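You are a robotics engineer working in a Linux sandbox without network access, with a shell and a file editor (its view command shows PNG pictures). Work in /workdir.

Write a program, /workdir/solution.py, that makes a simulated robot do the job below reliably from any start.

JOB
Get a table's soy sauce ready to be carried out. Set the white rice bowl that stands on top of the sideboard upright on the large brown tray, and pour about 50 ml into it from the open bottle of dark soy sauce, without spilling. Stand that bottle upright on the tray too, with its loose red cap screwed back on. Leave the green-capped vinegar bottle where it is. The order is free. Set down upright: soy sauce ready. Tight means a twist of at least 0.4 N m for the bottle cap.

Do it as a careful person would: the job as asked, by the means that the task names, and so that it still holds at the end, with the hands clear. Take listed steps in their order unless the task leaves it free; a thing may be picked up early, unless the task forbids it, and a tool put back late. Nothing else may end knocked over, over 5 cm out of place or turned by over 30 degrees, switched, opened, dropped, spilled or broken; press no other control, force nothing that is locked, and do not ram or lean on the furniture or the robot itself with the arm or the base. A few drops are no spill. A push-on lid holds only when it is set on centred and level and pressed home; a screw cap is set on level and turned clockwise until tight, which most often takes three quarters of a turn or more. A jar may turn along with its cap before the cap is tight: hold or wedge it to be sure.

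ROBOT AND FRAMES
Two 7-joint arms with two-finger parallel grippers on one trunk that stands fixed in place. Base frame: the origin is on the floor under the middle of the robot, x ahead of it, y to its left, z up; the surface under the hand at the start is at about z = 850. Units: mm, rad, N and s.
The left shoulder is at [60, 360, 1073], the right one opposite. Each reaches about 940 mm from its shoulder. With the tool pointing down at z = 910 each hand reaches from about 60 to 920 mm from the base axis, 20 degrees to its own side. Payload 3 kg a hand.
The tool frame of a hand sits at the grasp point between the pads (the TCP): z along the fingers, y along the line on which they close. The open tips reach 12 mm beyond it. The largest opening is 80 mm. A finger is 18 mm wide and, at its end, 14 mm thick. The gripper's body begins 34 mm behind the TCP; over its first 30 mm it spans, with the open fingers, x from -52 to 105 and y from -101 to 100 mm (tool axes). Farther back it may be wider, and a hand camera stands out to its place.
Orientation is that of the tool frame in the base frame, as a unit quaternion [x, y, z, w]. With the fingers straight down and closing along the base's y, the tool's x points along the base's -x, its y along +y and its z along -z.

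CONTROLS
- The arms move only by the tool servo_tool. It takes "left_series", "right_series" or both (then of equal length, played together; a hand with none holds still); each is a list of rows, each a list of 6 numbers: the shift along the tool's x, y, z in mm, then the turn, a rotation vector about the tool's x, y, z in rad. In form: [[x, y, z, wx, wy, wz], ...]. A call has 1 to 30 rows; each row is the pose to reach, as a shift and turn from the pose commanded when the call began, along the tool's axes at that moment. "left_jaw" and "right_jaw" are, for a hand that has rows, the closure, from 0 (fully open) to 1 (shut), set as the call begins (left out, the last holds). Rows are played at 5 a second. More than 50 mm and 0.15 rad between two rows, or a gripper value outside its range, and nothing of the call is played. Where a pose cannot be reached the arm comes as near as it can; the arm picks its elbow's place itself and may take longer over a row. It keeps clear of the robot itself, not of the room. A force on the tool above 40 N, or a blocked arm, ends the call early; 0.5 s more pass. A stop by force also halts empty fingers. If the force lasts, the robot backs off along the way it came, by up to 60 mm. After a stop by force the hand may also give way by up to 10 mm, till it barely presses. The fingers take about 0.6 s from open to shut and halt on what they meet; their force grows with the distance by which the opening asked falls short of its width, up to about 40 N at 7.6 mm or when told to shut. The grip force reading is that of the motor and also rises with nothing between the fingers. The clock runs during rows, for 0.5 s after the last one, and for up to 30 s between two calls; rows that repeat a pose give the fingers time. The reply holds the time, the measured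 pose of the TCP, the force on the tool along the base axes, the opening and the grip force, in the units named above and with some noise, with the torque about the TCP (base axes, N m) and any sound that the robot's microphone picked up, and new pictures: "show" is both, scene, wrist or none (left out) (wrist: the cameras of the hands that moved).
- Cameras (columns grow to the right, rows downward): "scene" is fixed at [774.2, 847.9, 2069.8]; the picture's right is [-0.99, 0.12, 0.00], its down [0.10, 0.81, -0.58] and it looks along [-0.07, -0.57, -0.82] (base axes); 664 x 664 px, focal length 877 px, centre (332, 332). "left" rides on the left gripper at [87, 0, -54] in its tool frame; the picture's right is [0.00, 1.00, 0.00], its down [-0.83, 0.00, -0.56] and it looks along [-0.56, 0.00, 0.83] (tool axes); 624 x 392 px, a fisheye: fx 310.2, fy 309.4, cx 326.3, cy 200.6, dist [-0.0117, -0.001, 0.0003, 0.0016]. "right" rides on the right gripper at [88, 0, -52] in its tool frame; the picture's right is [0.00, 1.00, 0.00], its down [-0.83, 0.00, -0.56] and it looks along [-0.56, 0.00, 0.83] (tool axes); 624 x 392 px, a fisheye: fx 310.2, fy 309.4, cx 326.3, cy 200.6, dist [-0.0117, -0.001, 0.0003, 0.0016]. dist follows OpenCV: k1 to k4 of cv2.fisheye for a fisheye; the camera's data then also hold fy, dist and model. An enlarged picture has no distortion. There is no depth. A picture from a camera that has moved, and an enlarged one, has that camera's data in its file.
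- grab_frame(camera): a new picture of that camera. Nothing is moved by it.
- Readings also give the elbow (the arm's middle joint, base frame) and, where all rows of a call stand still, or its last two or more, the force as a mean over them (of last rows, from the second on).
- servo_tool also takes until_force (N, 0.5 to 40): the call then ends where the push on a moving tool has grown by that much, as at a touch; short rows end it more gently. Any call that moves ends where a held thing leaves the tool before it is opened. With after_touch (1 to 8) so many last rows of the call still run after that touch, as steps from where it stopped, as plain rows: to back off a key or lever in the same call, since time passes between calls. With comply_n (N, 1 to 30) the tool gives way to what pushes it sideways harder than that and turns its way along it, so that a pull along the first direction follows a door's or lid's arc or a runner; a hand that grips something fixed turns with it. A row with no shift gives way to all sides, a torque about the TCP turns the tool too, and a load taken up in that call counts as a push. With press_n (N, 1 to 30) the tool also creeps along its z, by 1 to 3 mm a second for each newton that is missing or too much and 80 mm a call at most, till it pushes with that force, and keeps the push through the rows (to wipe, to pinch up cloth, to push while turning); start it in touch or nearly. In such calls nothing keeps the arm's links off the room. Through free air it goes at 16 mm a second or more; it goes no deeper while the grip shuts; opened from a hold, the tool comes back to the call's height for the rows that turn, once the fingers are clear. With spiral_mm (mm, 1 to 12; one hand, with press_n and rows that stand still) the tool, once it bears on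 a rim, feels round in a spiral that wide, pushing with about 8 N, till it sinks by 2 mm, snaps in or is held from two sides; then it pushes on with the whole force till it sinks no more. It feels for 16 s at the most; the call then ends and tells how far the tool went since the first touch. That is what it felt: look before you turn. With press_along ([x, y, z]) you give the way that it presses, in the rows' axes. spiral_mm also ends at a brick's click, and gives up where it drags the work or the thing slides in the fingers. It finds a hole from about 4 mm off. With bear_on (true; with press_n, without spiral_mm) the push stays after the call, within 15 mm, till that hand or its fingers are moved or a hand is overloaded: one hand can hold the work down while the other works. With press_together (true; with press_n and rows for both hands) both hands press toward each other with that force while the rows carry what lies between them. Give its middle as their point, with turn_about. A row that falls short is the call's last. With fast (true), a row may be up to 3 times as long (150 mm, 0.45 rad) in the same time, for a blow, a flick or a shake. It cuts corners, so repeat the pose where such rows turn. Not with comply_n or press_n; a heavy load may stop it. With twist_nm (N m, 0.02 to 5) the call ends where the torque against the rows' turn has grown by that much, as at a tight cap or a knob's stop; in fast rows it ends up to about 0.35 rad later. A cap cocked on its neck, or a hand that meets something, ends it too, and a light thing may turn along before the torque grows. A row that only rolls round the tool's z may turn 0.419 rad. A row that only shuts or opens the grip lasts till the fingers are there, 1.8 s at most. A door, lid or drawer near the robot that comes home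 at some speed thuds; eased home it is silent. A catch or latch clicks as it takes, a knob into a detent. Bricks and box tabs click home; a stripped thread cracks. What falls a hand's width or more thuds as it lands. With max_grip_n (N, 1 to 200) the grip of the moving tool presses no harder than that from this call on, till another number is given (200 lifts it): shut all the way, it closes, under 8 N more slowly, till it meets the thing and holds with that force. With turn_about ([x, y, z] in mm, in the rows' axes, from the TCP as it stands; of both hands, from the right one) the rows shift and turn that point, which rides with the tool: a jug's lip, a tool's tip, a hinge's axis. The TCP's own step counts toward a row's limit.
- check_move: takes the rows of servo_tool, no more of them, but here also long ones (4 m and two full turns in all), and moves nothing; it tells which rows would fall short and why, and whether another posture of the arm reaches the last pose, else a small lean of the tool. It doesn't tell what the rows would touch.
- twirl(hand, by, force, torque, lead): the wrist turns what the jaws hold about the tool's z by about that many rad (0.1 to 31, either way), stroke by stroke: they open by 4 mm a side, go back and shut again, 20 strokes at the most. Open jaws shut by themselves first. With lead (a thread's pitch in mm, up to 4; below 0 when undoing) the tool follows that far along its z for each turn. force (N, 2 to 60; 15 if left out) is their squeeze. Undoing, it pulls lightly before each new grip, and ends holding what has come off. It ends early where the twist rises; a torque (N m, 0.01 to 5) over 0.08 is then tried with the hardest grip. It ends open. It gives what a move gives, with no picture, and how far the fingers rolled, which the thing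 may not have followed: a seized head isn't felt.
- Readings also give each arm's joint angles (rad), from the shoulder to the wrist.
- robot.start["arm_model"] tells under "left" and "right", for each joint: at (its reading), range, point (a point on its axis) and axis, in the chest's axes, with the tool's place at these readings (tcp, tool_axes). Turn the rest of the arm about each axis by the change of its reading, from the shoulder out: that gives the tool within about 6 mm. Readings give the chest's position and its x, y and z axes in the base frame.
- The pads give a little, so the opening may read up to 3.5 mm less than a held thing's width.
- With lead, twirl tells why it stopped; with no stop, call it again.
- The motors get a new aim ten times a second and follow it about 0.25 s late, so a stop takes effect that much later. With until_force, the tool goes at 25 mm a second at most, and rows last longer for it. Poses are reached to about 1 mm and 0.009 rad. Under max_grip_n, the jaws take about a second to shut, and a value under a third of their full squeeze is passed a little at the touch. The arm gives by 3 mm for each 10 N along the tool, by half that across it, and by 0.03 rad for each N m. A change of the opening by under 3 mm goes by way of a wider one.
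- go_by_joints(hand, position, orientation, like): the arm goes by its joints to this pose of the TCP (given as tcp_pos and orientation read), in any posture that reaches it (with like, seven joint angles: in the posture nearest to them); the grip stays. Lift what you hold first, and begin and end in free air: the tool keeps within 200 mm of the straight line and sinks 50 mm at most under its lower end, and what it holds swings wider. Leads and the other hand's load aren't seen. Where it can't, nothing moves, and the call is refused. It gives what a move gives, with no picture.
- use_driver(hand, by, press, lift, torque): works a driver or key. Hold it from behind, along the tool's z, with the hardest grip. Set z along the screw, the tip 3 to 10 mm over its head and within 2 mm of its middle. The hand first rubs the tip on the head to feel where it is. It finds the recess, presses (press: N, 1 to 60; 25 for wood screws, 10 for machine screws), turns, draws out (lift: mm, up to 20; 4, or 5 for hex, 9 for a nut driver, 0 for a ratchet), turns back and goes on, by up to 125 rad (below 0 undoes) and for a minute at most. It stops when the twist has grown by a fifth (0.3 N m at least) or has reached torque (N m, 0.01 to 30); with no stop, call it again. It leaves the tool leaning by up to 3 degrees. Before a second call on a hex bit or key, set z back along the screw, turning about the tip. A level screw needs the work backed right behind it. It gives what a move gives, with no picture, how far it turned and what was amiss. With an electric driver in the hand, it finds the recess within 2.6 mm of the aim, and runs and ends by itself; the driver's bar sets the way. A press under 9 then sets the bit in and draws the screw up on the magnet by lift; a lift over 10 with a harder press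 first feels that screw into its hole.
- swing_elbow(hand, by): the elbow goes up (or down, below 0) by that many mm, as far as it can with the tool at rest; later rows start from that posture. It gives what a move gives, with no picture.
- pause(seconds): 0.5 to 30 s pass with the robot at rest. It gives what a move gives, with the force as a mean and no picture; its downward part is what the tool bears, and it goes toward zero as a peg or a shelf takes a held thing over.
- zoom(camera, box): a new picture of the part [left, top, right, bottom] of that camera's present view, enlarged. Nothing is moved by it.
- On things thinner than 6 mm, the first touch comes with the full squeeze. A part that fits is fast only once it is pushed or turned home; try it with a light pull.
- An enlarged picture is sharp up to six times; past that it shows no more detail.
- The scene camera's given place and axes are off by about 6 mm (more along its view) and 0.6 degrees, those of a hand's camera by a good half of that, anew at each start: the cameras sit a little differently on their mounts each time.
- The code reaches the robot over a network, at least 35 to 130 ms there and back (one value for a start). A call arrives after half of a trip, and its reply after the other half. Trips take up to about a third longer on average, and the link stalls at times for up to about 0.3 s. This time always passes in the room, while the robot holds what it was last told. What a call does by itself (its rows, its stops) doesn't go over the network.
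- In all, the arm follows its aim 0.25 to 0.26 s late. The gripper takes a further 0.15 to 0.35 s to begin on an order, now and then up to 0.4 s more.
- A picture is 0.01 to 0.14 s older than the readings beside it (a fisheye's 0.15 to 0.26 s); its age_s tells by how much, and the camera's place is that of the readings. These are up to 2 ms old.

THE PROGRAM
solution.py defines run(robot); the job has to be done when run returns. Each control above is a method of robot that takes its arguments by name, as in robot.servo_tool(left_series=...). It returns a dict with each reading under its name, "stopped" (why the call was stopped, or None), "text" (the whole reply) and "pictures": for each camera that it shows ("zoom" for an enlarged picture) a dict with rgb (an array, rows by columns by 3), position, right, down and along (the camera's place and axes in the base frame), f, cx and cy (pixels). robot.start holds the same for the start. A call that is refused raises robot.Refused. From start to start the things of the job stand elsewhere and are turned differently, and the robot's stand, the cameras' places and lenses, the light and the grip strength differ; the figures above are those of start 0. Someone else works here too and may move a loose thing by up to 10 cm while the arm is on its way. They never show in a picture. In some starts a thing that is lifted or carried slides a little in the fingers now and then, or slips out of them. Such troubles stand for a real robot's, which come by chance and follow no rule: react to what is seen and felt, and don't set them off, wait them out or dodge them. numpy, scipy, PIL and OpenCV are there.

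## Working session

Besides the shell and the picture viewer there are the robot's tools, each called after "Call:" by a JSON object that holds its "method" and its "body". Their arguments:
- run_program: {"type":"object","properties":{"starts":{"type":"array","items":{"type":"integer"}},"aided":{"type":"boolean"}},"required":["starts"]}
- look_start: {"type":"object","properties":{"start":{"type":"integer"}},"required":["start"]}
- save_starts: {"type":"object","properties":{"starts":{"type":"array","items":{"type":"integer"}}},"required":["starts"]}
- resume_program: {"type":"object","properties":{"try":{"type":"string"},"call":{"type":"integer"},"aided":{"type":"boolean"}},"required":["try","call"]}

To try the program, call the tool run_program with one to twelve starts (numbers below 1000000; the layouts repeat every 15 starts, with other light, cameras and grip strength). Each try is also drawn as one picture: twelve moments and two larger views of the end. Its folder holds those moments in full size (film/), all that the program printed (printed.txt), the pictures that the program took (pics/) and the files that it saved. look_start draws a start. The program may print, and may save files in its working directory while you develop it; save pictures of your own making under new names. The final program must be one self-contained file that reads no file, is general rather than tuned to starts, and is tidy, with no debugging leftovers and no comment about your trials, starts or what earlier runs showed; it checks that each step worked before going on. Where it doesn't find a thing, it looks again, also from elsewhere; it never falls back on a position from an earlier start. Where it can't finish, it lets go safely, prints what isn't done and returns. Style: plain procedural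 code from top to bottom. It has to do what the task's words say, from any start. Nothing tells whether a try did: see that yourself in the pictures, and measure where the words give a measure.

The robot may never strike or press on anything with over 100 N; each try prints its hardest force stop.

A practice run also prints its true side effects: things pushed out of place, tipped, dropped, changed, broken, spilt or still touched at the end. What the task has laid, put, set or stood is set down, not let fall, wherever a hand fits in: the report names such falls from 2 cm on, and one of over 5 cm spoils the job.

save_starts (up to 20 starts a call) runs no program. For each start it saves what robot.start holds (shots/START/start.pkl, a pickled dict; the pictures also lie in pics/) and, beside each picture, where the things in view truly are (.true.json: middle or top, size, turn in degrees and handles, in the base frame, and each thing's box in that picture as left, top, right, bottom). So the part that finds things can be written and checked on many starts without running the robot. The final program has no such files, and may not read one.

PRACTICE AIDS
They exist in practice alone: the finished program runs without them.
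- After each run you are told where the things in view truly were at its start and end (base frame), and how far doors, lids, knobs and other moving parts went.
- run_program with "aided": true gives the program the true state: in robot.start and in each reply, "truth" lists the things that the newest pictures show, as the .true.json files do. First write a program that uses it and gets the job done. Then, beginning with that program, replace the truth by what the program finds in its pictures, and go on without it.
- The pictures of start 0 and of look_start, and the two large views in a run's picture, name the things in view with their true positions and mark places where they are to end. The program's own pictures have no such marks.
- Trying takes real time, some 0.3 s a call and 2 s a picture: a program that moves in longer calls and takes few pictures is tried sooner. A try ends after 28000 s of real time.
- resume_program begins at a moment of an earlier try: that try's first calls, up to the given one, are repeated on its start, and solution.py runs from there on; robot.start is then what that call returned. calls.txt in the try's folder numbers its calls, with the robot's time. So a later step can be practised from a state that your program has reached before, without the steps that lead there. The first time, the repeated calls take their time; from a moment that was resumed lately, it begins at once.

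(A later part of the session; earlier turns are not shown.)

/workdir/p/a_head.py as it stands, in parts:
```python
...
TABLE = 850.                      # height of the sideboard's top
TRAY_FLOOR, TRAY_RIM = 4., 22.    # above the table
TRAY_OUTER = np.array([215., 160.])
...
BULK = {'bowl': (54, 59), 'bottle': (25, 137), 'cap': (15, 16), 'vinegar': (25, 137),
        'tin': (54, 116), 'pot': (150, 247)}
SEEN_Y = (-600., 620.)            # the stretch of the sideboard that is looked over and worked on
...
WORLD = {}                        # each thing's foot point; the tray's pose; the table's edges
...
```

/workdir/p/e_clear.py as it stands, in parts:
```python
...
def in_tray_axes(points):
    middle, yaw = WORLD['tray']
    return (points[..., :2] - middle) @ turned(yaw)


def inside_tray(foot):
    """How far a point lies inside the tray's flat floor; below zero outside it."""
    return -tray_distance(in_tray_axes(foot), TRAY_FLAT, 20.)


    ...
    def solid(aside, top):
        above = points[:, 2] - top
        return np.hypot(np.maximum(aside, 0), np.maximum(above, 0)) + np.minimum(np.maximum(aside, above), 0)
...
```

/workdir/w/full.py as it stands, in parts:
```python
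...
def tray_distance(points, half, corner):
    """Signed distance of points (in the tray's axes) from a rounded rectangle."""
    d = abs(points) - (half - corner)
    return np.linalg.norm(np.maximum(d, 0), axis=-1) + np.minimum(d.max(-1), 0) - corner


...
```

```bash
cd /workdir; cat p/e_clear.py p/f_move.py p/g_look.py
```

```text
# ---------------------------------------------------------------- keeping clear of things

def block(xs, ys, zs):
    lines = [np.linspace(a, b, 2 + int(abs(b - a) / 26)) for a, b in (xs, ys, zs)]
    return np.stack(np.meshgrid(*lines), -1).reshape(-1, 3)


# Points that fill the gripper's body, its mount, the camera and the wrist, in tool axes.
HAND_BODY = np.concatenate([
    block((-20, 20), (-101, 101), (-34, -45)), block((-32, 32), (-101, 101), (-60, -100)),
    block((-40, 40), (-101, 101), (-110, -155)), block((-42, 42), (-42, 42), (-175, -250)),
    block((-52, -29), (-16, 16), (-42, -78)), block((70, 105), (-14, 14), (-36, -72)),
    block((35, 70), (-8, 8), (-55, -90))])


def hand_shape(opening):
    half = opening / 2
    return np.concatenate([HAND_BODY] + [block((-10, 10), (side * half, side * (half + thick)), zs)
                                         for side in (-1, 1) for thick, zs in ((14, (12, -8)), (30, (-20, -34)))])


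def loaded_shape(grip):
    radius, height = BULK[grip['name']]
    load = np.array([radius * heading(a) + z * UP for a in np.arange(12) * math.pi / 6 for z in (0, height / 2, height)])
    return np.concatenate([hand_shape(grip['opening']), grip['foot'] + load @ grip['axes'].T])


def arm_balls(hand, q):
    """Centres and radii of balls that cover the forearm (the first six) and the hand."""
    p, R, points, _ = forward(hand, q)
    on_hand = np.array([[0, 0, -207], [0, 60, -125], [0, -60, -125], [0, 60, -65], [0, -60, -65], [87, 0, -54]])
    return np.r_[np.linspace(points[3], points[5], 6), p + on_hand @ R.T], np.array([62] * 6 + [55, 50, 50, 45, 45, 20])


def in_tray_axes(points):
    middle, yaw = WORLD['tray']
    return (points[..., :2] - middle) @ turned(yaw)


def inside_tray(foot):
    """How far a point lies inside the tray's flat floor; below zero outside it."""
    return -tray_distance(in_tray_axes(foot), TRAY_FLAT, 20.)


def on_floor(point):
    return np.r_[point[:2], TABLE + (TRAY_FLOOR if inside_tray(point) > 0 else 0.)]


def gaps(points, skip=None, hand=None):
    """Each point's distance from the wall, the tray's rim, the things and the other arm."""
    def solid(aside, top):
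        above = points[:, 2] - top
        return np.hypot(np.maximum(aside, 0), np.maximum(above, 0)) + np.minimum(np.maximum(aside, above), 0)
    normal, front, wall = WORLD['edges']
    depth = points[:, :2] @ normal
    rim = np.maximum(tray_distance(in_tray_axes(points), TRAY_OUTER, 45.), inside_tray(points))
    found = [wall - depth, solid(rim, TABLE + TRAY_RIM), np.maximum(points[:, 1] - SEEN_Y[0], front - depth)]
    for name, (radius, height) in BULK.items():
        if name != skip and name in WORLD:
            found.append(solid(np.linalg.norm(points[:, :2] - WORLD[name][:2], axis=1) - radius, WORLD[name][2] + height))
    if hand:
        other = HANDS[hand == 'left']
        found.append((cdist(points, arm_balls(other, joints(other))[0]) - arm_balls(other, joints(other))[1]).min(1))
    return np.min(found, axis=0)


def room(hand, poses, shape, skip=None):
    """The least clearance of a hand's shape on its way through some poses."""
    return gaps(np.concatenate([p + shape @ R.T for p, R in spread(poses)]), skip, hand).min()


def follow(hand, poses, q):
    """The joint angles after moving through some poses from q; None if the arm can't do it."""
    balls = []
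    for target in spread(poses)[1:]:
        q = inverse(hand, target, q, 0.08)
        if q is None:
            return None
        balls.append(arm_balls(hand, q)[0][:6])
    return q if gaps(np.concatenate(balls), None, hand).min() > 70 else None


def raised(target, level):
    return np.r_[target[0][:2], max(level, target[0][2])], target[1]


def safe_level(R):
    """The TCP height at which the whole hand is above the bottles."""
    return TABLE + 158 - (hand_shape(80) @ R[2]).min()


def route(hand, start, goal, q, shape, skip):
    """A way up, across and down at the lowest clear level: its three poses and the last joint angles."""
    for lift in range(0, 280, 20):
        level = max(start[0][2], goal[0][2]) + lift
        up, over = raised(start, level), raised(goal, level)
        if room(hand, [up, over], shape, skip) > 18:
            if room(hand, [over, goal], shape, skip) < 5:
                return None
            q = follow(hand, [start, up, over, goal], q)
            return None if q is None else ([up, over, goal], q)
    return None


# ---------------------------------------------------------------- moving

def remember(reply):
    STATE.update(reply)
    return reply


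def pose(hand):
    return np.array(STATE[hand + '_tcp_pos'], float), Rotation.from_quat(STATE[hand + '_orientation']).as_matrix()


def joints(hand):
    return np.array(STATE[hand + '_joint angles'], float)


def gripping(hand):
    width = GRIP[hand]['width']
    return max(width / 3, width - 5) < STATE[hand + '_width'] < width + 5


def play(robot, hand, poses, **options):
    p0, R0 = pose(hand)
    rows = [np.r_[R0.T @ (p - p0), R0.T @ turn_between(R0, R)].tolist() for p, R in poses]
    reply = remember(robot.servo_tool(**{hand + '_series': rows}, **options))
    if hand in CARRYING and not gripping(hand):
        CARRYING.remove(hand)
        raise Trouble(f"the {GRIP[hand]['name']} slipped out of the {hand} hand")
    return reply


def glide(robot, hand, goal, within=3., **options):
    """Moves smoothly in a straight line and makes sure that the hand got there."""
    for _ in range(3):
        start = pose(hand)
        if steps_needed(start, goal, within, 0.015) == 1:
            return
        n = steps_needed(start, goal, 26., 0.09) + 2
        if n > 30:
            glide(robot, hand, between(start, goal, 0.5), within, **options)
            return glide(robot, hand, goal, within, **options)
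        shares = (1 - np.cos(np.arange(1, n + 1) / n * math.pi)) / 2
        reply = play(robot, hand, [between(start, goal, share) for share in shares], **options)
        if reply['stopped']:
            raise Trouble(f"the {hand} hand was stopped: {reply['stopped']}")
    if steps_needed(pose(hand), goal, 4., 0.03) > 1:
        raise Trouble(f'the {hand} hand fell short of its goal')


def feel_down(robot, hand, depth, force):
    """Sinks slowly till the hand is pushed back. Tells whether it was."""
    p, R = pose(hand)
    return bool(play(robot, hand, [(p - (k + 1) * UP, R) for k in range(depth)], until_force=force)['stopped'])


def set_jaw(robot, hand, opening):
    remember(robot.servo_tool(**{hand + '_series': [[0.] * 6], hand + '_jaw': 1 - opening / 80}))


def pulled_in(hand, target, level):
    """A pose raised to a level, and drawn toward the shoulder so that it stays in reach."""
    p, R = raised(target, level)
    inward = (ARM[hand]['point'][1] - p) * [1, 1, 0]
    far = np.linalg.norm(inward)
    return p + inward / far * (p[2] - target[0][2]) * 0.5 * ramp(far, 550, 750), R


def fly(robot, hand, goal, q):
    """Takes an empty hand over everything to a pose that is also above everything, into the posture q."""
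    glide(robot, hand, raised(pose(hand), safe_level(pose(hand)[1])))
    start, shape = pose(hand), hand_shape(80)
    for level in range(int(TABLE) + 220, int(TABLE) + 480, 40):
        up, over = pulled_in(hand, start, level), pulled_in(hand, goal, level)
        q0, q1 = follow(hand, [start, up], joints(hand)), follow(hand, [goal, over], q)
        if q0 is None or q1 is None or room(hand, [forward(hand, a)[:2] for a in np.linspace(q0, q1, 12)], shape) < 45:
            continue
        glide(robot, hand, up)
        try:
            reply = remember(robot.go_by_joints(hand=hand, position=over[0].tolist(), like=q1.tolist(),
                                                orientation=Rotation.from_matrix(over[1]).as_quat().tolist()))
        except robot.Refused:
            continue
        if reply['stopped']:
            raise Trouble(f"the {hand} hand was stopped: {reply['stopped']}")
        return glide(robot, hand, goal)
    raise Trouble(f'no way was found for the {hand} arm')


def overlook(robot, hand, x, y, pitch=rad(97)):
    """Takes a hand to a high pose from which its camera sees the table."""
    target = np.array([x, y, TABLE + 410]), frame(math.pi, pitch)
    if steps_needed(pose(hand), target, 3., 0.015) > 1:
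        fly(robot, hand, target, posture(hand, target))


def park(robot, hand):
    overlook(robot, hand, 470., 400. if hand == 'left' else -430.)


# ---------------------------------------------------------------- looking

def wide_view(robot, hand):
    return add_cues(make_view(hand, robot.grab_frame(camera=hand)['pictures'][hand]))


def closer(robot, view, shape, foot):
    """An enlarged view of a shape, unless it is large in the wide view already."""
    radius, height = OUTLINE[shape][0]
    middle = foot + height * UP
    half = int(max(52, (radius + 18) * view['focal'][0] / np.linalg.norm(middle - view['position'])))
    if half > 130:
        return view
    u, v = np.clip(project(view, middle), half, np.array(view['rgb'].shape[1::-1]) - half).astype(int).tolist()
    reply = robot.zoom(camera=view['hand'], box=[u - half, v - half, u + half, v + half])
    return make_view(view['hand'], reply['pictures']['zoom'])


def shape_of(name):
    return 'closed bottle' if name == 'bottle' and 'cap on' in DONE else name


def search(views, name, low, high):
    """The good matches for a thing, best first, that lie on the table and aren't some other thing."""
    normal, front, wall = WORLD['edges']
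    others = [other for other in ('pot', 'tin', 'vinegar', 'bowl') if other != name and other in WORLD]
    return [on_floor(foot) for score, foot in candidates(views, shape_of(name), low, high, count=5)
            if score > 0.4 and front < foot[:2] @ normal < wall
            and all(np.linalg.norm((foot - WORLD[other])[:2]) > BULK[other][0] + 5 for other in others)]


def read_table(views):
    """Finds the table's edges, the tray and all things in some views. Gives the names of what is missing."""
    WORLD.clear()
    WORLD['edges'] = normal, front, wall = find_edges(views)
    low, high = np.array([front - 50, SEEN_Y[0]]), np.array([wall + 50, SEEN_Y[1]])
    _, middle, yaw = find_tray(views, low, high, np.radians(np.arange(0, 180, 6)))
    score, *WORLD['tray'] = find_tray(views, middle - 20, middle + 20, yaw + np.radians(np.arange(-5, 6)))
    missing = ['tray'] if score < 0.1 else []
    for name in ('pot', 'tin', 'vinegar', 'bowl', 'bottle') + (() if 'cap on' in DONE else ('cap',)):
        found = search(views, name, low, high)
        if found:
            WORLD[name] = found[0]
        else:
            missing.append(name)
    return missing


def survey(robot):
    """Looks over the whole table with both hands; from more places if something isn't found."""
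    views = []
    for hand in HANDS:
        park(robot, hand)
        set_jaw(robot, hand, 80)
        views.append(wide_view(robot, hand))
    for places in ((('left', 470., 100.), ('right', 470., -150.)),
                   (('left', 620., 250., rad(72)), ('left', 600., 0., rad(72)), ('right', 600., -200., rad(72)))):
        for hand, *place in places:
            overlook(robot, hand, *place)
            views.append(wide_view(robot, hand))
            park(robot, hand)
        missing = read_table(views)
        if not missing:
            return
    needed = [name for name in missing if name in ('tray', 'bowl', 'bottle', 'cap')]
    if needed:
        raise Trouble('not found: ' + ', '.join(needed))


def locate(robot, hand, name):
    """Measures a standing thing from near by, also if it has been moved a little."""
    view = wide_view(robot, hand)
    for other in ('tin', 'vinegar'):
        if other in WORLD:
            score, foot = candidates([view], other, WORLD[other][:2] - 110, WORLD[other][:2] + 110, count=1)[0]
            if score > 0.8:
                WORLD[other] = foot
    for guess in search([view], name, WORLD[name][:2] - 130, WORLD[name][:2] + 130)[:2] + [WORLD[name]]:
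        foot, share = fit_outline(closer(robot, view, shape_of(name), guess), shape_of(name), guess)
        if share > 0.6 and abs(foot[2] - on_floor(foot)[2]) < 12:
            WORLD[name] = on_floor(foot)
            return foot, view
    raise Trouble(f'the {name} is not standing where it was')


def tray_moved(robot, hand):
    """Looks at the tray again. If it has clearly gone elsewhere, notes that and says so."""
    middle, yaw = WORLD['tray']
    view = wide_view(robot, hand)
    stayed = find_tray([view], middle - 12, middle + 12, yaw + np.radians([-3, 0, 3]))[0]
    score, *tray = find_tray([view], middle - 120, middle + 120, yaw + np.radians(np.arange(-30, 31, 3)))
    if score < max(0.1, 1.5 * stayed):
        return False
    WORLD['tray'] = tray
    return True


def calibrate(robot, hand, name, azimuth):
    """Finds how a hand's camera sits on its mount, by looking at one thing from three sides."""
    equations, seen = [], []
    for k, turn in enumerate(np.radians([-55, 55, 0])):
        target = WORLD[name] + HOVER * UP, frame(azimuth + turn, rad(90))
        if k == 0:
            q = posture(hand, target)
            if q is None:
                raise Trouble(f'the {hand} hand does not reach over the {name}')
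            fly(robot, hand, target, q)
        glide(robot, hand, target)
        foot, view = locate(robot, hand, name)
        equations.append(np.c_[np.eye(3)[:, :2], -view['axes'].T])
        seen.append(foot - on_floor(foot)[2] * UP)
    equations, seen = np.concatenate(equations), np.concatenate(seen)
    solution = np.linalg.lstsq(equations, seen, rcond=None)[0]
    if abs(equations @ solution - seen).max() > 1.5:
        raise Trouble(f'the {name} did not stay put')
    WORLD[name] = on_floor(solution)
    MOUNT[hand] = MOUNT[hand] + solution[2:]
    DONE.add(hand + ' camera')
```

```bash
cd /workdir; cat p/h_grip.py p/i_pour.py
```

```text
# ---------------------------------------------------------------- picking up and setting down

def make_grip(name, azimuth, R, offset, way, opening, width, cost):
    """A way to hold a thing. It keeps, in tool axes, the thing's foot point and axes (x toward the
    azimuth) and the way out to where the open hand is clear of it."""
    return dict(name=name, azimuth=azimuth, foot=-R.T @ offset, axes=R.T @ rotation(azimuth * UP), way=R.T @ way,
                opening=opening, width=width, cost=cost)


def rim_grips():
    """Pinches of the bowl's wall from above, leaning like the wall."""
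    return [make_grip('bowl', azimuth, frame(azimuth, rad(90)) @ rotation([side * rad(11), 0, 0]),
                      side * 50.2 * heading(azimuth - rad(90)) + 49 * UP, 40 * UP, 40, 3.6, 2 * abs(azimuth - math.pi))
            for azimuth in np.radians(np.arange(0, 360, 15)) for side in (-1, 1)]


def top_grips(name, top, leans):
    """Grips from above on the cap, whether loose or on the bottle."""
    return [make_grip(name, azimuth, frame(azimuth, rad(90 + lean)), (top + abs(lean) / 12) * UP, 35 * UP, 50, 28.6,
                      2 * abs(azimuth - rad(220)) + (15 + abs(lean) / 3 if lean else 0))
            for azimuth in np.radians(np.arange(40, 400, 15)) for lean in leans]


def side_grip(azimuth, pitch, height, beyond, cost=0.):
    R = frame(azimuth, rad(pitch))
    return make_grip('bottle', azimuth, R, height * UP - beyond * heading(azimuth), -55 * R[:, 2], 80, 48.1,
                     cost + 5 * abs(azimuth + rad(80)))


SIDE_AZIMUTHS = np.radians(np.arange(-140, -19, 7.5))


def pouring_grips():
    return [side_grip(azimuth, *style) for azimuth in SIDE_AZIMUTHS for style in ((12, 66, 2, 0), (19, 69, 3, 12))]


def holding_grips():
    """Low, level grips that leave room above the bottle for the other hand."""
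    return [side_grip(azimuth, 3, 59, 4) for azimuth in SIDE_AZIMUTHS if rad(-106) < azimuth < rad(-44)]


def grip_pose(grip, foot, azimuth=None, tilt=0.):
    """The hand's pose when the gripped thing has its foot at a point, faces an azimuth and tilts that way."""
    R = rotation((grip['azimuth'] if azimuth is None else azimuth) * UP) @ rotation([0, tilt, 0]) @ grip['axes'].T
    return foot - R @ grip['foot'], R


def way_out(grip, at):
    """The poses from a grip to above everything."""
    near = at[0] + at[1] @ grip['way'], at[1]
    return [at, near, raised(near, safe_level(at[1]))]


def usable(hand, grips, foot):
    """The grips that can be taken on a thing at a place, roomiest first, with their joint angles."""
    def score(grip):
        clear = room(hand, way_out(grip, grip_pose(grip, foot)), hand_shape(grip['opening']), grip['name'])
        return min(clear, 30) - grip['cost'] if clear > 5 else None
    scored = [(score(grip), grip) for grip in grips]
    for _, grip in sorted((item for item in scored if item[0] is not None), key=lambda item: -item[0]):
        at = grip_pose(grip, foot)
        q = posture(hand, at)
        if q is not None and follow(hand, way_out(grip, at), q) is not None:
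            yield grip, q


def way_to_spot(hand, grip, start, q, spots):
    """The first of some spots to which a gripped thing can be carried and where it can be let go:
    the route, the foot point and the azimuth. A spot is a foot point and an azimuth, or None for any."""
    for foot, azimuth in spots:
        for azimuth in grip['azimuth'] + np.radians([0, 45, -45, 90, -90]) if azimuth is None else [azimuth]:
            at = grip_pose(grip, foot, azimuth)
            if posture(hand, at) is None or room(hand, way_out(grip, at), hand_shape(grip['opening']), grip['name']) < 12:
                continue
            way = route(hand, start, grip_pose(grip, foot + LIFT * UP, azimuth), q, loaded_shape(grip), grip['name'])
            if way and follow(hand, [way[0][-1]] + way_out(grip, at), way[1]) is not None:
                return way[0], foot, azimuth
    return None


def choose_grip(hand, grips, onward):
    """The best grip after which onward(hand, grip, lifted pose, joint angles) finds a way, or None."""
    foot = WORLD[grips[0]['name']]
    for grip, q in itertools.islice(usable(hand, grips, foot), 12):
        if onward(hand, grip, grip_pose(grip, foot + LIFT * UP), q):
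            return grip
    return None


def take(robot, hand, grip):
    """Comes down to a thing, looking at it twice on the way, and shuts the fingers on it."""
    name = grip['name']
    for stage in (2, 1, 0):
        at = grip_pose(grip, WORLD[name])
        way, q = way_out(grip, at), posture(hand, at)
        q = None if q is None else follow(hand, way, q)
        if q is None or room(hand, way, hand_shape(grip['opening']), name) < 2:
            raise Trouble(f'the {name} has to be gripped another way')
        if stage == 2:
            fly(robot, hand, way[2], q)
            set_jaw(robot, hand, grip['opening'])
            locate(robot, hand, name)
        elif stage == 1:
            glide(robot, hand, way[2], within=8.)
            glide(robot, hand, way[1])
            before = WORLD[name]
            if np.linalg.norm((locate(robot, hand, name)[0] - before)[:2]) > 12:
                raise Trouble(f'the {name} has been moved')
        else:
            GRIP[hand] = dict(grip)
            glide(robot, hand, way[1])
            glide(robot, hand, at, within=0.7, until_force=4.)
    set_jaw(robot, hand, 0)
    if not gripping(hand):
        raise Trouble(f'the {hand} hand missed the {name}')


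def pick_up(robot, hand, grip):
    take(robot, hand, grip)
    CARRYING.add(hand)
    p, R = pose(hand)
    glide(robot, hand, (p + LIFT * UP, R))


def check_seat(robot, hand, view=None):
    """Measures where the carried thing sits in the fingers, as it may have slid."""
    grip = GRIP[hand]
    shape = shape_of(grip['name'])
    p, R = pose(hand)
    foot = p + R @ grip['foot']
    view = view or closer(robot, wide_view(robot, hand), shape, foot)
    foot, share = fit_outline(view, shape, foot, R @ grip['axes'], reach=6.)
    if share > 0.5:
        grip['foot'] = R.T @ (foot - p)
    return share > 0.5


def withdraw(robot, hand):
    """Opens the fingers and draws them off the thing."""
    CARRYING.discard(hand)
    grip = GRIP.pop(hand)
    set_jaw(robot, hand, grip['opening'])
    glide(robot, hand, way_out(grip, pose(hand))[1])


def set_down(robot, hand, spots):
    """Carries the thing to the first fitting spot that spots() names, stands it there and checks that it stands."""
    grip = GRIP[hand]
    for _ in range(3):
        plan = way_to_spot(hand, grip, pose(hand), joints(hand), spots())
        if plan is None:
            raise Trouble(f"no place was found for the {grip['name']}")
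        (up, over, _), foot, azimuth = plan
        glide(robot, hand, up)
        glide(robot, hand, over)
        if inside_tray(foot) < 0 or not tray_moved(robot, hand):
            break
    check_seat(robot, hand)
    glide(robot, hand, grip_pose(grip, foot + 14 * UP, azimuth))
    if not feel_down(robot, hand, 24, 3.):
        raise Trouble(f"nothing was felt under the {grip['name']}")
    WORLD[grip['name']] = foot
    withdraw(robot, hand)
    locate(robot, hand, grip['name'])


def move_thing(robot, hand, grips, spots):
    """Picks a thing up and sets it down at one of some spots. Tells whether this hand could."""
    places = spots()
    grip = choose_grip(hand, grips, lambda *state: way_to_spot(*state, places))
    if grip:
        pick_up(robot, hand, grip)
        set_down(robot, hand, spots)
    return bool(grip)


def ranked_places(cost, apart=35.):
    """Foot points all over the table, cheapest first and some way apart. Those that cost inf are left out."""
    normal, front, wall = WORLD['edges']
    points = plane(np.arange(front - 50, wall, 10.), np.arange(*SEEN_Y, 10.), TABLE).reshape(-1, 3)
    costs = cost(points)
    while np.isfinite(costs.min()):
        best = points[costs.argmin()]
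        yield on_floor(best)
        costs[np.linalg.norm(points - best, axis=1) < apart] = np.inf


def table_places(name, ideal, space):
    """Free places for a thing on the bare table, near an ideal point and with some space round them if possible."""
    def cost(points):
        normal, front, _ = WORLD['edges']
        free = gaps(points, name) - BULK[name][0]
        fits = (free > 20) & (inside_tray(points) < 0) & (points[:, :2] @ normal > front + BULK[name][0] + 30)
        return np.where(fits, np.linalg.norm(points[:, :2] - ideal, axis=1) + 4 * np.maximum(space - free, 0), np.inf)
    return ranked_places(cost)


def tray_places(name, ideal):
    """Free places for a thing well inside the tray, near an ideal point."""
    def cost(points):
        free = gaps(points, name) - BULK[name][0]
        fits = (free > 15) & (inside_tray(points) > 0)
        return np.where(fits, np.linalg.norm(points[:, :2] - ideal, axis=1) + 4 * np.maximum(40 - free, 0), np.inf)
    return ranked_places(cost)


def any_way_round(places, count=6):
    return [(foot, None) for foot in itertools.islice(places, count)]


def on_tray(name):
    return inside_tray(WORLD[name]) > BULK[name][0] - 5


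# ---------------------------------------------------------------- pouring

# The bowl's inner wall as (radius, height over its foot), and the bottle's outer wall likewise.
BOWL_INSIDE = np.array([(20, 8.5), (28.5, 11), (32.5, 14.3), (35.6, 18), (38.7, 22.6), (42.6, 30), (45.7, 37), (47.8, 47.5)])
BOTTLE_SIDE = np.array([(25, 0), (25, 81), (13, 112), (15, 115), (12, BOTTLE_HEIGHT)])
LOOK_TILT, LAST_TILT = rad(54), rad(102)


def pour_pose(grip, bowl, azimuth, tilt):
    """The hand's pose with the bottle tilted and its lip over the bowl, as low as the rim allows.
    Up to LOOK_TILT the whole bottle stays above the rim, beyond it only the part over the bowl."""
    axes = rotation(azimuth * UP) @ rotation([0, tilt, 0])
    heights = np.linspace(0, BOTTLE_HEIGHT, 60)
    side = np.c_[np.interp(heights, *BOTTLE_SIDE.T[::-1]), np.zeros(60), heights] @ axes.T
    lip, side = side[-1], side - side[-1]
    span = 52 + 90 * ramp(tilt, LOOK_TILT + rad(14), LOOK_TILT)
    height = 9 - side[side @ heading(azimuth) > -span, 2].min()
    return grip_pose(grip, bowl + (BOWL_HEIGHT + height) * UP - 8 * heading(azimuth) - lip, azimuth, tilt)


def way_to_pour(hand, grip, start, q):
    """A route to over the bowl and an azimuth from which the bottle can be tilted all the way, or None."""
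    for azimuth in np.radians([-90, -105, -75, -120]):
        path = [pour_pose(grip, WORLD['bowl'], azimuth, tilt) for tilt in np.linspace(0, LAST_TILT, 12)]
        if room(hand, path, hand_shape(grip['width']), 'bottle') < 8:
            continue
        way = route(hand, start, path[0], q, loaded_shape(grip) , 'bottle') if room(hand, path[:1], loaded_shape(grip), 'bottle') > 5 else None
        if way and follow(hand, path, way[1]) is not None:
            return way[0], azimuth
    return None


def pool_volume(view, bowl, azimuth):
    """The millilitres in the bowl, from the height at which its inner wall turns from dark to white."""
    heights = np.arange(BOWL_INSIDE[0, 1], BOWL_INSIDE[-1, 1], 0.1)
    radii = np.interp(heights, *BOWL_INSIDE.T[::-1])
    angles = azimuth + math.pi + np.radians(np.r_[-100:-34:3, 35:101:3])
    wall = bowl + np.array([radii[:, None] * heading(a) + heights[:, None] * UP for a in angles])
    shade = sample(view['rgb'][..., 2].copy(), project(view, wall), np.nan)
    shade = shade[np.isfinite(shade).mean(1) > 0.6]
    if len(shade) < 8:
        raise Trouble('the inside of the bowl is not in view')
    dark = shade < 0.55 * np.nanmedian(shade[:, heights > 35], axis=1)[:, None]
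    wet = dark.sum(0) > 0.5 * np.isfinite(shade).sum(0)
    level = np.cumsum(np.r_[0, 2 * wet - 1]).argmax()
    return math.pi * np.sum(radii[:level] ** 2) * 0.1 / 1000


def tilt_bottle(robot, azimuth, start, end, step, dwell=1):
    """Tilts the bottle about its lip and gives the view at the end."""
    tilts = np.linspace(start, end, math.ceil(abs(end - start) / step) + 1)[1:].tolist() + [end] * dwell
    for k in range(0, len(tilts), 30):
        poses = [pour_pose(GRIP['left'], WORLD['bowl'], azimuth, tilt) for tilt in tilts[k:k + 30]]
        reply = play(robot, 'left', poses, show='wrist' if k + 30 >= len(tilts) else 'none')
        if reply['stopped']:
            raise Trouble(f"the pouring hand was stopped: {reply['stopped']}")
    return make_view('left', reply['pictures']['left'])


def read_bowl(robot, view, azimuth):
    """Checks in the pouring hand's view that bottle and bowl are where they should be. Gives the millilitres."""
    check_seat(robot, 'left', view)
    bowl, share = fit_outline(view, 'bowl', WORLD['bowl'])
    if share < 0.4 or np.linalg.norm(bowl - WORLD['bowl']) > 12:
        raise Trouble('the bowl is not under the bottle')
    WORLD['bowl'] = on_floor(bowl)
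    return pool_volume(view, bowl, azimuth)


def pour(robot, azimuth):
    """Tilts the bottle on in small steps, keeping up a thin stream, till the bowl holds enough."""
    tilt = LOOK_TILT
    try:
        volume = read_bowl(robot, tilt_bottle(robot, azimuth, 0., tilt, rad(3)), azimuth)
        flowing = LOOK_TILT + rad(12)
        for _ in range(4):
            if volume > WANTED - 4:
                break
            step, rate = flowing - tilt, 0.
            while volume + 0.8 * rate < WANTED - 1 and tilt + step <= LAST_TILT:
                before, then = volume, STATE['t']
                tilt += step
                volume = read_bowl(robot, tilt_bottle(robot, azimuth, tilt - step, tilt, rad(2), 2), azimuth)
                rate = max(volume - before, 0) / (STATE['t'] - then)
                if volume < 1:
                    step = rad(2)
                else:
                    step = rad(0.8) if rate < np.interp(WANTED - volume, [5, 25], [1.2, 3.]) else 0.
            flowing, tilt = tilt - rad(1), tilt - rad(16)
            volume = read_bowl(robot, tilt_bottle(robot, azimuth, tilt + rad(16), tilt, rad(4), 12), azimuth)
    finally:
        if 'left' in CARRYING:
            tilt_bottle(robot, azimuth, tilt, 0., rad(3))
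    return volume
```

```bash
cd /workdir; cat p/j_cap.py p/k_job.py; cat w/mock.py w/build.sh w/lay.py
```

```text
# ---------------------------------------------------------------- the cap

STROKE = rad(30)                  # the screwing hand turns this far to either side of the holding hand's line
LEAD = 3. / (2 * math.pi)         # mm that the cap sinks for each rad


def capping_grip(foot):
    """A grip with which the left hand can hold the bottle at a place while the right one caps it, or None."""
    if 'cap' in WORLD and np.linalg.norm(foot - WORLD['cap']) < 130:
        return None
    for grip, _ in usable('left', holding_grips(), foot):
        above = [(foot + height * UP, frame(grip['azimuth'] + turn, rad(90)))
                 for height in (CLOSED, HOVER + 50) for turn in (-rad(55), rad(55))]
        if all(posture('right', target) is not None for target in above):
            return grip
    return None


def capping_spots():
    """Spots where the bottle can be capped and then be picked up from above by the left hand."""
    spots = []
    for foot in itertools.islice(table_places('bottle', [590., -40.], 140.), 60):
        if posture('left', (foot + HOVER * UP, frame(math.pi, rad(90)))) is not None:
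            grip = capping_grip(foot)
            if grip:
                spots += [(foot, grip['azimuth']), (foot, grip['azimuth'] - rad(15))]
        if len(spots) >= 8:
            break
    return spots


def way_over_bottle(hand, grip, start, q):
    goal = grip_pose(grip, WORLD['bottle'] + (HOVER - CAP_HEIGHT) * UP, GRIP['left']['azimuth'] + STROKE)
    way = route(hand, start, goal, q, loaded_shape(grip), 'cap')
    end = grip_pose(grip, WORLD['bottle'] + (CLOSED - CAP_HEIGHT) * UP, GRIP['left']['azimuth'] - STROKE)
    return way[0] if way and follow(hand, [goal, end], way[1]) is not None else None


def fetch_cap(robot):
    """Brings the cap over the bottle, held level. A cap that only a leaning hand can get is first put nearer."""
    grip = choose_grip('right', top_grips('cap', CAP_HEIGHT, [0]), way_over_bottle)
    if grip is None:
        move_thing(robot, 'right', top_grips('cap', CAP_HEIGHT, [0, 10, 20, -15, -30, -45]),
                   lambda: any_way_round(table_places('cap', WORLD['cap'][:2] - [150, 100], 110.)))
        grip = choose_grip('right', top_grips('cap', CAP_HEIGHT, [0]), way_over_bottle)
    if grip is None:
        raise Trouble('the cap cannot be gripped')
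    pick_up(robot, 'right', grip)
    way = way_over_bottle('right', GRIP['right'], pose('right'), joints('right'))
    if way is None:
        raise Trouble('the cap cannot be brought to the bottle')
    for target in way:
        glide(robot, 'right', target)


def seat_cap(robot):
    """Lines the cap up with the neck and lowers it till it sits on the thread."""
    grip, azimuth = GRIP['right'], GRIP['left']['azimuth'] + STROKE
    for _ in range(4):
        glide(robot, 'right', grip_pose(grip, WORLD['bottle'] + (HOVER - CAP_HEIGHT) * UP, azimuth))
        locate(robot, 'right', 'bottle')
        if not check_seat(robot, 'right'):
            raise Trouble('the cap does not sit well in the fingers')
        glide(robot, 'right', grip_pose(grip, WORLD['bottle'] + (BOTTLE_HEIGHT + 4) * UP, azimuth), within=0.3)
        felt = feel_down(robot, 'right', 20, 4.)
        p, R = pose('right')
        if felt and (p + R @ grip['foot'] - WORLD['bottle'])[2] + CAP_HEIGHT < SEATED + 3:
            CARRYING.remove('right')
            DONE.add('cap on')
            del WORLD['cap']
            return
    raise Trouble('the cap does not go onto the neck')


def twist():
    """The torque between the two hands about the upright, in the screwing sense."""
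    return STATE['right_moment'][2]


def screw_cap(robot):
    """Turns the seated cap clockwise, stroke by stroke, and then gently on till it is tight."""
    line = GRIP['left']['azimuth']

    def at(turn, top):
        return WORLD['bottle'] + top * UP, frame(line + STROKE - turn, rad(90))

    def regrip(top):
        set_jaw(robot, 'right', 40)
        p, R = pose('right')
        play(robot, 'right', [between((p, R), at(0., top), share) for share in np.minimum(np.arange(1, 11) / 8, 1)])
        glide(robot, 'right', at(0., top), within=0.5)
        set_jaw(robot, 'right', 0)
        if not gripping('right'):
            raise Trouble('the cap is not between the fingers')

    top = SEATED
    for stroke in range(14):
        if stroke:
            regrip(top)
        p, R = pose('right')
        axis = np.r_[WORLD['bottle'][:2], p[2]]
        press = 1. if stroke else 0.
        poses = [(axis + rotation(-turn * UP) @ (p - axis) - (press + LEAD * turn) * UP, rotation(-turn * UP) @ R)
                 for turn in np.linspace(0, 2 * STROKE, 9)]
        if play(robot, 'right', poses, twist_nm=0.3)['stopped']:
            break
        top = max(top - LEAD * 2 * STROKE, CLOSED)
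    else:
        raise Trouble('the cap turns without getting tight')
    regrip(top)
    peak = 0.
    for _ in range(28):
        p, R = pose('right')
        play(robot, 'right', [(p, rotation(-rad(2) * UP) @ R)] * 2)
        peak = max(peak, twist())
        if peak > TIGHT:
            break
    if peak < 0.47:
        raise Trouble('the cap does not get tight')


# ---------------------------------------------------------------- the job

def bowl_spots():
    """Spots on the tray where the bowl can be poured into and doesn't bar the way to the bottle."""
    spots, bowl = [], WORLD['bowl']
    for foot in itertools.islice(tray_places('bowl', [660., 400.]), 20):
        WORLD['bowl'] = foot
        if 'poured' in DONE or choose_grip('left', pouring_grips(), way_to_pour):
            spots.append((foot, None))
        if len(spots) == 3:
            break
    WORLD['bowl'] = bowl
    return spots


def bring_bowl(robot):
    """Stands the bowl on the tray with the left hand, or moves it into that hand's reach with the right one."""
    if move_thing(robot, 'left', rim_grips(), bowl_spots):
        return
    if not move_thing(robot, 'right', rim_grips(), lambda: any_way_round(table_places('bowl', [560., -100.], 60.))):
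        raise Trouble('the bowl cannot be gripped')
    park(robot, 'right')


def pour_sauce(robot):
    if 'left camera' not in DONE:
        calibrate(robot, 'left', 'bowl', rad(160))
    grip = choose_grip('left', pouring_grips(), way_to_pour)
    if grip is None:
        raise Trouble('the bottle cannot be gripped for pouring')
    pick_up(robot, 'left', grip)
    check_seat(robot, 'left')
    plan = way_to_pour('left', GRIP['left'], pose('left'), joints('left'))
    if plan is None:
        raise Trouble('the bottle cannot be brought to the bowl')
    for target in plan[0]:
        glide(robot, 'left', target)
    volume = pour(robot, plan[1])
    print(f'The bowl holds about {volume:.0f} ml.')
    if volume < WANTED - 8:
        raise Trouble('too little sauce came out')
    DONE.add('poured')
    set_down(robot, 'left', capping_spots)


def close_bottle(robot):
    grip = capping_grip(WORLD['bottle'])
    if grip is None:
        if not move_thing(robot, 'left', pouring_grips(), capping_spots):
            raise Trouble('the bottle cannot be brought to where both hands reach it')
        return
    take(robot, 'left', grip)
    calibrate(robot, 'right', 'bottle', grip['azimuth'])
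    if 'cap on' in DONE:
        GRIP['right'] = top_grips('cap', CAP_HEIGHT, [0])[0]
    else:
        fetch_cap(robot)
        seat_cap(robot)
    screw_cap(robot)
    DONE.add('tight')
    clear_hands(robot)


def bring_bottle(robot):
    if not move_thing(robot, 'left', top_grips('bottle', CLOSED - 6, [0, 10, 20, -15, -30]),
                      lambda: any_way_round(tray_places('bottle', WORLD['bottle'][:2]))):
        raise Trouble('the closed bottle cannot be gripped')


def clear_hands(robot):
    """Sets down whatever is carried, lets go of everything and parks both hands."""
    for hand in HANDS[::-1]:
        if hand in CARRYING:
            name, here = GRIP[hand]['name'], pose(hand)[0][:2]
            set_down(robot, hand, lambda: any_way_round(table_places(name, here, 60.), 20))
        if hand in GRIP:
            withdraw(robot, hand)
        park(robot, hand)


def steps_left():
    """What is still to do, as (words, step)."""
    return [(words, step) for words, step, done in (
        ('the bowl is not on the tray', bring_bowl, 'bowl' in WORLD and on_tray('bowl')),
        ('the sauce is not poured', pour_sauce, 'poured' in DONE),
        ('the cap is not screwed on tight', close_bottle, 'tight' in DONE),
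        ('the bottle is not on the tray', bring_bottle, 'bottle' in WORLD and on_tray('bottle'))) if not done]


def run(robot):
    for table in (STATE, WORLD, WOOD, GRIP, CARRYING, DONE):
        table.clear()
    remember(robot.start)
    read_arms(robot.start)
    MOUNT.update(left=np.zeros(3), right=np.zeros(3))
    surveyed, troubles = False, 0
    for _ in range(30):
        try:
            if not surveyed:
                clear_hands(robot)
                survey(robot)
                if not steps_left():
                    print('Soy sauce ready.')
                    return
            steps_left()[0][1](robot)
            surveyed = bool(steps_left())
        except (Trouble, robot.Refused) as trouble:
            print(f'Trying again: {trouble}.')
            surveyed, troubles = False, troubles + 1
            if troubles == 8:
                break
    try:
        clear_hands(robot)
    except (Trouble, robot.Refused) as trouble:
        print(f'The hands could not be cleared: {trouble}.')
    print('Not done: ' + '; '.join(words for words, _ in steps_left()) + '.')
"""Kinematic mock: checks planning and flow without the simulator."""
import pickle,sys,time,copy
sys.path.insert(0,'w'); from lay import lay
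exec(open('w/full.py').read())
np.set_printoptions(precision=0,suppress=True,linewidth=220)
VERB='-v' in sys.argv
class Robot:
    class Refused(Exception): pass
    def __init__(s,start,T):
        read_arms(start); s.T=T; s.q={h:np.array(start[h+'_joint angles']) for h in HANDS}; s.w={h:80. for h in HANDS}; s.t=0; s.held={}; s.start=dict(start); s.start.update(s.reply()); s.minroom=99; s.turn=0; s.qm=9; s.calls=0
    def reply(s,stopped=None):
        r=dict(t=s.t,stopped=stopped,right_moment=[0,0,max(0,(getattr(s,'turn',0)-5.7)*2.3)],pictures={'left':None})
        for h in HANDS:
            p,R=forward(h,s.q[h])[:2]; r.update({h+'_tcp_pos':p,h+'_orientation':Rotation.from_matrix(R).as_quat(),h+'_joint angles':s.q[h],h+'_width':s.w[h]})
        return r
    def servo_tool(s,left_series=None,right_series=None,left_jaw=None,right_jaw=None,until_force=None,twist_nm=None,show=None):
        s.calls+=1
        h='left' if left_series else 'right'; rows=np.array(left_series or right_series); jaw=left_jaw if h=='left' else right_jaw
        d=np.diff(np.r_[np.zeros((1,6)),rows],axis=0)
        assert len(rows)<=30 and np.linalg.norm(d[:,:3],axis=1).max()<=50 and np.linalg.norm(d[:,3:],axis=1).max()<=0.15+(0.26 if abs(d[:,:5]).max()<1e-3 else 0),(len(rows),d)
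        if jaw is not None:
            s.w[h]=80*(1-jaw); s.held.pop(h,None)
            if jaw==1:
                g=GRIP[h]; s.w[h]=g['width']; s.held[h]=g
        p0,R0=forward(h,s.q[h])[:2]; s.t+=0.5
        for row,dd in zip(rows,d):
            s.t+=0.2; tg=(p0+R0@row[:3],R0@rotation(row[3:])); q=inverse(h,tg,s.q[h],0.01)
            if q is None: print('   UNREACHED',h,tg[0]); continue
            s.q[h]=q; s.qm=min(s.qm,(q-ARM[h]['limits'][0]).min(),(ARM[h]['limits'][1]-q).min())
            if h in CARRYING:
                g=s.held[h]; f=tg[0]+tg[1]@g['foot']; s.T[g['name']]=f
                floor=on_floor(f)[2]
                if g['name']=='cap' and np.linalg.norm((f-s.T['bottle'])[:2])<3: floor=TABLE+SEATED-16
                if until_force and f[2]<=floor: return s.reply('touch')
            if h=='right' and h in s.held and 'cap on' in DONE:
                s.turn+=dd[5]
                if twist_nm and s.turn>5.8: return s.reply('twist')
        return s.reply()
    def go_by_joints(s,hand,position,orientation,like):
        s.calls+=1; s.q[hand]=np.array(like); s.t+=3; return s.reply()
def trial(T,start):
    R=Robot(start,T); G=globals(); log=[]
    G['wide_view']=lambda robot,hand:None
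    def rt(views):
        WORLD.clear(); WORLD.update({k:v for k,v in T.items() if not(k=='cap' and 'cap on' in DONE)})
        for k in BULK:
            if k in WORLD: WORLD[k]=on_floor(WORLD[k])
        return []
    def loc(robot,hand,name):
        WORLD[name]=on_floor(T[name]); return WORLD[name],dict(axes=pose(hand)[1].T)
    G.update(read_table=rt,locate=loc,tray_moved=lambda *a:False,check_seat=lambda *a:True,make_view=lambda *a:None)
    vol=[0]
    def rb(robot,view,az):
        tilt=math.degrees(math.acos((pose('left')[1]@GRIP['left']['axes'])[2,2])); vol[0]=max(vol[0],vol[0]+.4*((tilt-81)*6-vol[0])); return vol[0]
    G['read_bowl']=rb
    def tk(robot,hand,grip):
        at=grip_pose(grip,WORLD[grip['name']])
        log.append('%s %s@%d,%d az%d p%d r%d'%(hand[0].upper(),grip['name'],*WORLD[grip['name']][:2],math.degrees(grip['azimuth']),round(math.degrees(math.atan2(-at[1][2,2],at[1][:,2]@heading(grip['azimuth'])))),room(hand,way_out(grip,at),hand_shape(grip['opening']),grip['name'])))
        return take0(robot,hand,grip)
    G['take']=tk
    out=[]; G['print']=lambda *a:out.append(' '.join(map(str,a)))
    t0=time.time(); run(R); del G['print']
    return log,out,R,time.time()-t0
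take0=take
def layout(s):
    o=lay(s); g=lambda n:np.r_[list(o[n].values())[0]['centre'][:2],850.]
    pot=g('electric cooking pot'); t=list(o['canteen tray'].values())[0]
    return dict(edges=(np.array([1.,0]),pot[0]-271,pot[0]+229),tray=(np.array(t['centre'][:2]),rad(t['yaw'])),bowl=g('rice bowl'),cap=g('red cap'),vinegar=g('vinegar bottle'),tin=pot+[107,390,0],pot=pot,bottle=g('soy sauce bottle'))
if __name__=='__main__':
    for s in [int(a) for a in sys.argv[1:] if a.isdigit()]:
        start=pickle.load(open(f'shots/{s%15}/start.pkl','rb')); T=layout(s%15)
        if s>=15:
            rng=np.random.default_rng(s); WORLD.clear(); WORLD.update(T)
            for n in ('bowl','bottle','cap'):
                while 1:
                    a=rng.uniform(0,7); p=T[n]+rng.uniform(40,100)*heading(a)
                    if gaps(p[None],n)[0]>BULK[n][0]+15 and p[0]>T['edges'][1]+BULK[n][0] and inside_tray(p)<0: break
                T[n]=WORLD[n]=p
        log,out,R,dt=trial(T,start)
        print(s,'ok ' if out[-1]=='Soy sauce ready.' else 'BAD',' | '.join(log),'| end',T['bowl'][:2],T['bottle'][:2],'t%d calls %d cpu%d qm%.2f'%(R.t,R.calls,dt,R.qm),sorted(set(o for o in out if not o.startswith(('Soy','The bowl holds')))),flush=True)
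#!/bin/bash
cd /workdir
cat p/[a-k]_*.py > w/full.py
if [ -n "$1" ]; then cat w/full.py "$@" > solution.py; else cp w/full.py solution.py; fi
python3 -m py_compile solution.py && wc -l solution.py
import json,glob,pickle,numpy as np
def lay(s):
    out={}
    for k in range(s%15,60,15):
        for f in glob.glob(f'shots/{k}/pics/*.true.json'):
            d=json.load(open(f))
            d=d if isinstance(d,list) else d.get('things',d)
            for t in d:
                n=t['name']
                if 'centre' not in t: continue
                if n=='bottle cap': n='red cap' if t['centre'][2]<900 else 'green cap'
                out.setdefault(n,{})[k]=t
    return out
if __name__=='__main__':
    for s in range(15):
        o=lay(s)
        print(s,' | '.join(f"{n}: "+' '.join(sorted(set('%d,%d'%tuple(t['centre'][:2])+(',y%d'%t['yaw'] if n in('tray','canteen tray','tea tin') else '') for t in o[n].values()))) for n in ('rice bowl','soy sauce bottle','red cap','vinegar bottle','tea tin','tray','canteen tray','electric cooking pot') if n in o))
    print(set(n for s in range(15) for n in lay(s)))
```

```bash
cd /workdir; python3 - <<'E'
import re
f='p/e_clear.py'; s=open(f).read()
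old=s[s.index("    normal, front, wall = WORLD['edges']\n    depth"):s.index("    for name, (radius, height) in BULK.items():")]
new='''    found = [points[:, 2] - TABLE - BULK['pot'][1]]
    if 'tray' in WORLD:
        normal, front, wall = WORLD['edges']
        depth = points[:, :2] @ normal
        rim = np.maximum(tray_distance(in_tray_axes(points), TRAY_OUTER, 45.), inside_tray(points))
        found = [wall - depth, solid(rim, TABLE + TRAY_RIM), np.maximum(points[:, 1] - SEEN_Y[0], front - depth)]
'''
s=s.replace(old,new)
s=s.replace('''"""Each point's distance from the wall, the tray's rim, the things and the other arm."""''','''"""Each point's distance from the wall, the tray's rim, the things and the other arm.
    Till the table has been looked over, all of it counts as taken."""''')
open(f,'w').write(s)
E
export OMP_NUM_THREADS=1; w/build.sh; (timeout 550 python3 w/mock.py 0 1 2 3 4 5 6 > /tmp/m1.txt 2>&1 &) ; timeout 550 python3 w/mock.py 7 8 9 10 11 12 13 14 > /tmp/m2.txt 2>&1; sleep 3; cat /tmp/m1.txt /tmp/m2.txt
```

```text
1230 solution.py
0 ok  L bowl@599,-185 az180 p90 r110 | L bottle@774,-15 az-102 p12 r20 | L bottle@609,-69 az-50 p3 r23 | R cap@835,-110 az205 p110 r8 | R cap@679,-210 az205 p90 r30 | L bottle@609,-69 az220 p90 r167 | end [700. 300.] [690. 190.] t300 calls 172 cpu10 qm0.08 []
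1 BAD R bowl@579,-394 az180 p90 r30 | L bowl@589,-80 az180 p90 r43 | L bottle@734,-139 az-65 p12 r31 | end [670. 330.] [660. 540.] t259 calls 137 cpu50 qm0.49 ['Not done: the cap is not screwed on tight; the bottle is not on the tray.', 'Trying again: no place was found for the bottle.', 'Trying again: the bottle cannot be brought to where both hands reach it.']
2 ok  L bowl@545,-153 az180 p90 r59 | L bottle@552,20 az-80 p12 r32 | L bottle@589,-39 az-50 p3 r16 | R cap@778,-110 az205 p110 r14 | R cap@629,-210 az220 p90 r39 | L bottle@589,-39 az220 p90 r162 | end [680. 400.] [660. 270.] t304 calls 173 cpu9 qm0.15 []
3 ok  L bowl@673,-221 az195 p90 r35 | L bottle@646,10 az-57 p12 r5 | L bottle@629,-129 az-80 p3 r5 | R cap@813,-110 az190 p100 r20 | R cap@619,-280 az280 p90 r41 | L bottle@629,-129 az220 p90 r134 | end [680. 260.] [760. 170.] t298 calls 172 cpu14 qm0.38 []
4 ok  L bowl@627,-227 az180 p90 r88 | L bottle@820,-19 az-72 p12 r30 | L bottle@609,-9 az-50 p3 r21 | R cap@733,-110 az265 p90 r32 | L bottle@609,-9 az220 p90 r159 | end [680. 370.] [680. 250.] t274 calls 157 cpu8 qm0.19 []
5 ok  L bowl@526,-68 az180 p90 r82 | L bottle@751,147 az-35 p19 r24 | L bottle@509,-109 az-80 p3 r49 | R cap@670,-23 az325 p90 r12 | L bottle@509,-109 az220 p90 r122 | end [660. 400.] [610. 300.] t274 calls 157 cpu8 qm0.33 []
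6 ok  L bowl@519,-293 az180 p90 r50 | L bottle@601,-60 az-80 p12 r37 | L bottle@519,-19 az-65 p3 r31 | R cap@638,-160 az265 p90 r32 | L bottle@519,-19 az220 p90 r177 | end [670. 400.] [680. 220.] t278 calls 158 cpu9 qm0.43 []
7 ok  L bowl@546,-191 az180 p90 r91 | L bottle@702,-36 az-102 p12 r31 | L bottle@519,-29 az-65 p3 r50 | R cap@670,-129 az160 p90 r49 | L bottle@519,-29 az220 p90 r183 | end [660. 400.] [680. 230.] t279 calls 158 cpu8 qm0.41 []
8 ok  L bowl@743,-74 az180 p90 r56 | L bottle@593,-117 az-80 p12 r59 | L bottle@609,-39 az-50 p3 r7 | R cap@770,-160 az340 p90 r33 | L bottle@609,-39 az220 p90 r188 | end [720. 400.] [690. 240.] t274 calls 157 cpu8 qm0.17 []
9 BAD R bowl@776,-176 az105 p90 r26 | L bowl@589,-130 az165 p90 r66 | L bottle@689,-31 az-80 p19 r28 | L bottle@599,-119 az-80 p3 r5 | L bottle@599,-119 az-80 p3 r5 | L bottle@599,-119 az-80 p3 r5 | L bottle@599,-119 az-80 p3 r5 | L bottle@599,-119 az-80 p3 r5 | L bottle@599,-119 az-80 p3 r5 | L bottle@599,-119 az-80 p3 r5 | L bottle@599,-119 az-80 p3 r5 | end [670. 270.] [ 600. -120.] t536 calls 271 cpu34 qm0.26 ['Not done: the cap is not screwed on tight; the bottle is not on the tray.', 'Trying again: the cap cannot be gripped.']
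10 ok  L bowl@507,-152 az180 p90 r52 | L bottle@490,28 az-80 p12 r42 | L bottle@509,0 az-72 p3 r35 | R cap@670,-81 az160 p90 r48 | L bottle@509,0 az220 p90 r187 | end [670. 400.] [680. 260.] t281 calls 158 cpu7 qm0.45 []
11 BAD L bowl@546,-241 az180 p90 r121 | L bottle@545,120 az-72 p12 r34 | L bottle@559,-59 az-72 p3 r46 | L bottle@559,-59 az-72 p3 r46 | L bottle@559,-59 az-72 p3 r46 | L bottle@559,-59 az-72 p3 r46 | L bottle@559,-59 az-72 p3 r46 | L bottle@559,-59 az-72 p3 r46 | L bottle@559,-59 az-72 p3 r46 | L bottle@559,-59 az-72 p3 r46 | end [780. 370.] [560. -60.] t513 calls 257 cpu23 qm0.44 ['Not done: the cap is not screwed on tight; the bottle is not on the tray.', 'Trying again: the cap cannot be gripped.']
12 ok  L bowl@666,-242 az225 p90 r33 | L bottle@645,-85 az-80 p12 r42 | L bottle@559,-69 az-80 p3 r6 | R cap@720,-112 az160 p90 r29 | L bottle@559,-69 az220 p90 r164 | end [680. 370.] [570. 250.] t281 calls 158 cpu8 qm0.51 []
13 ok  L bowl@546,-256 az180 p90 r111 | L bottle@767,-88 az-20 p19 r25 | L bottle@559,20 az-50 p3 r23 | L bottle@559,20 az-50 p3 r23 | R cap@685,-110 az265 p90 r35 | L bottle@559,20 az220 p90 r190 | end [680. 390.] [690. 270.] t294 calls 165 cpu9 qm0.01 ['Trying again: no way was found for the left arm.']
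14 ok  L bowl@682,-231 az195 p90 r61 | L bottle@532,126 az-57 p12 r29 | L bottle@559,-109 az-57 p3 r31 | R cap@749,-110 az175 p90 r24 | L bottle@559,-109 az220 p90 r161 | end [720. 350.] [700. 140.] t279 calls 158 cpu7 qm0.18 []
```

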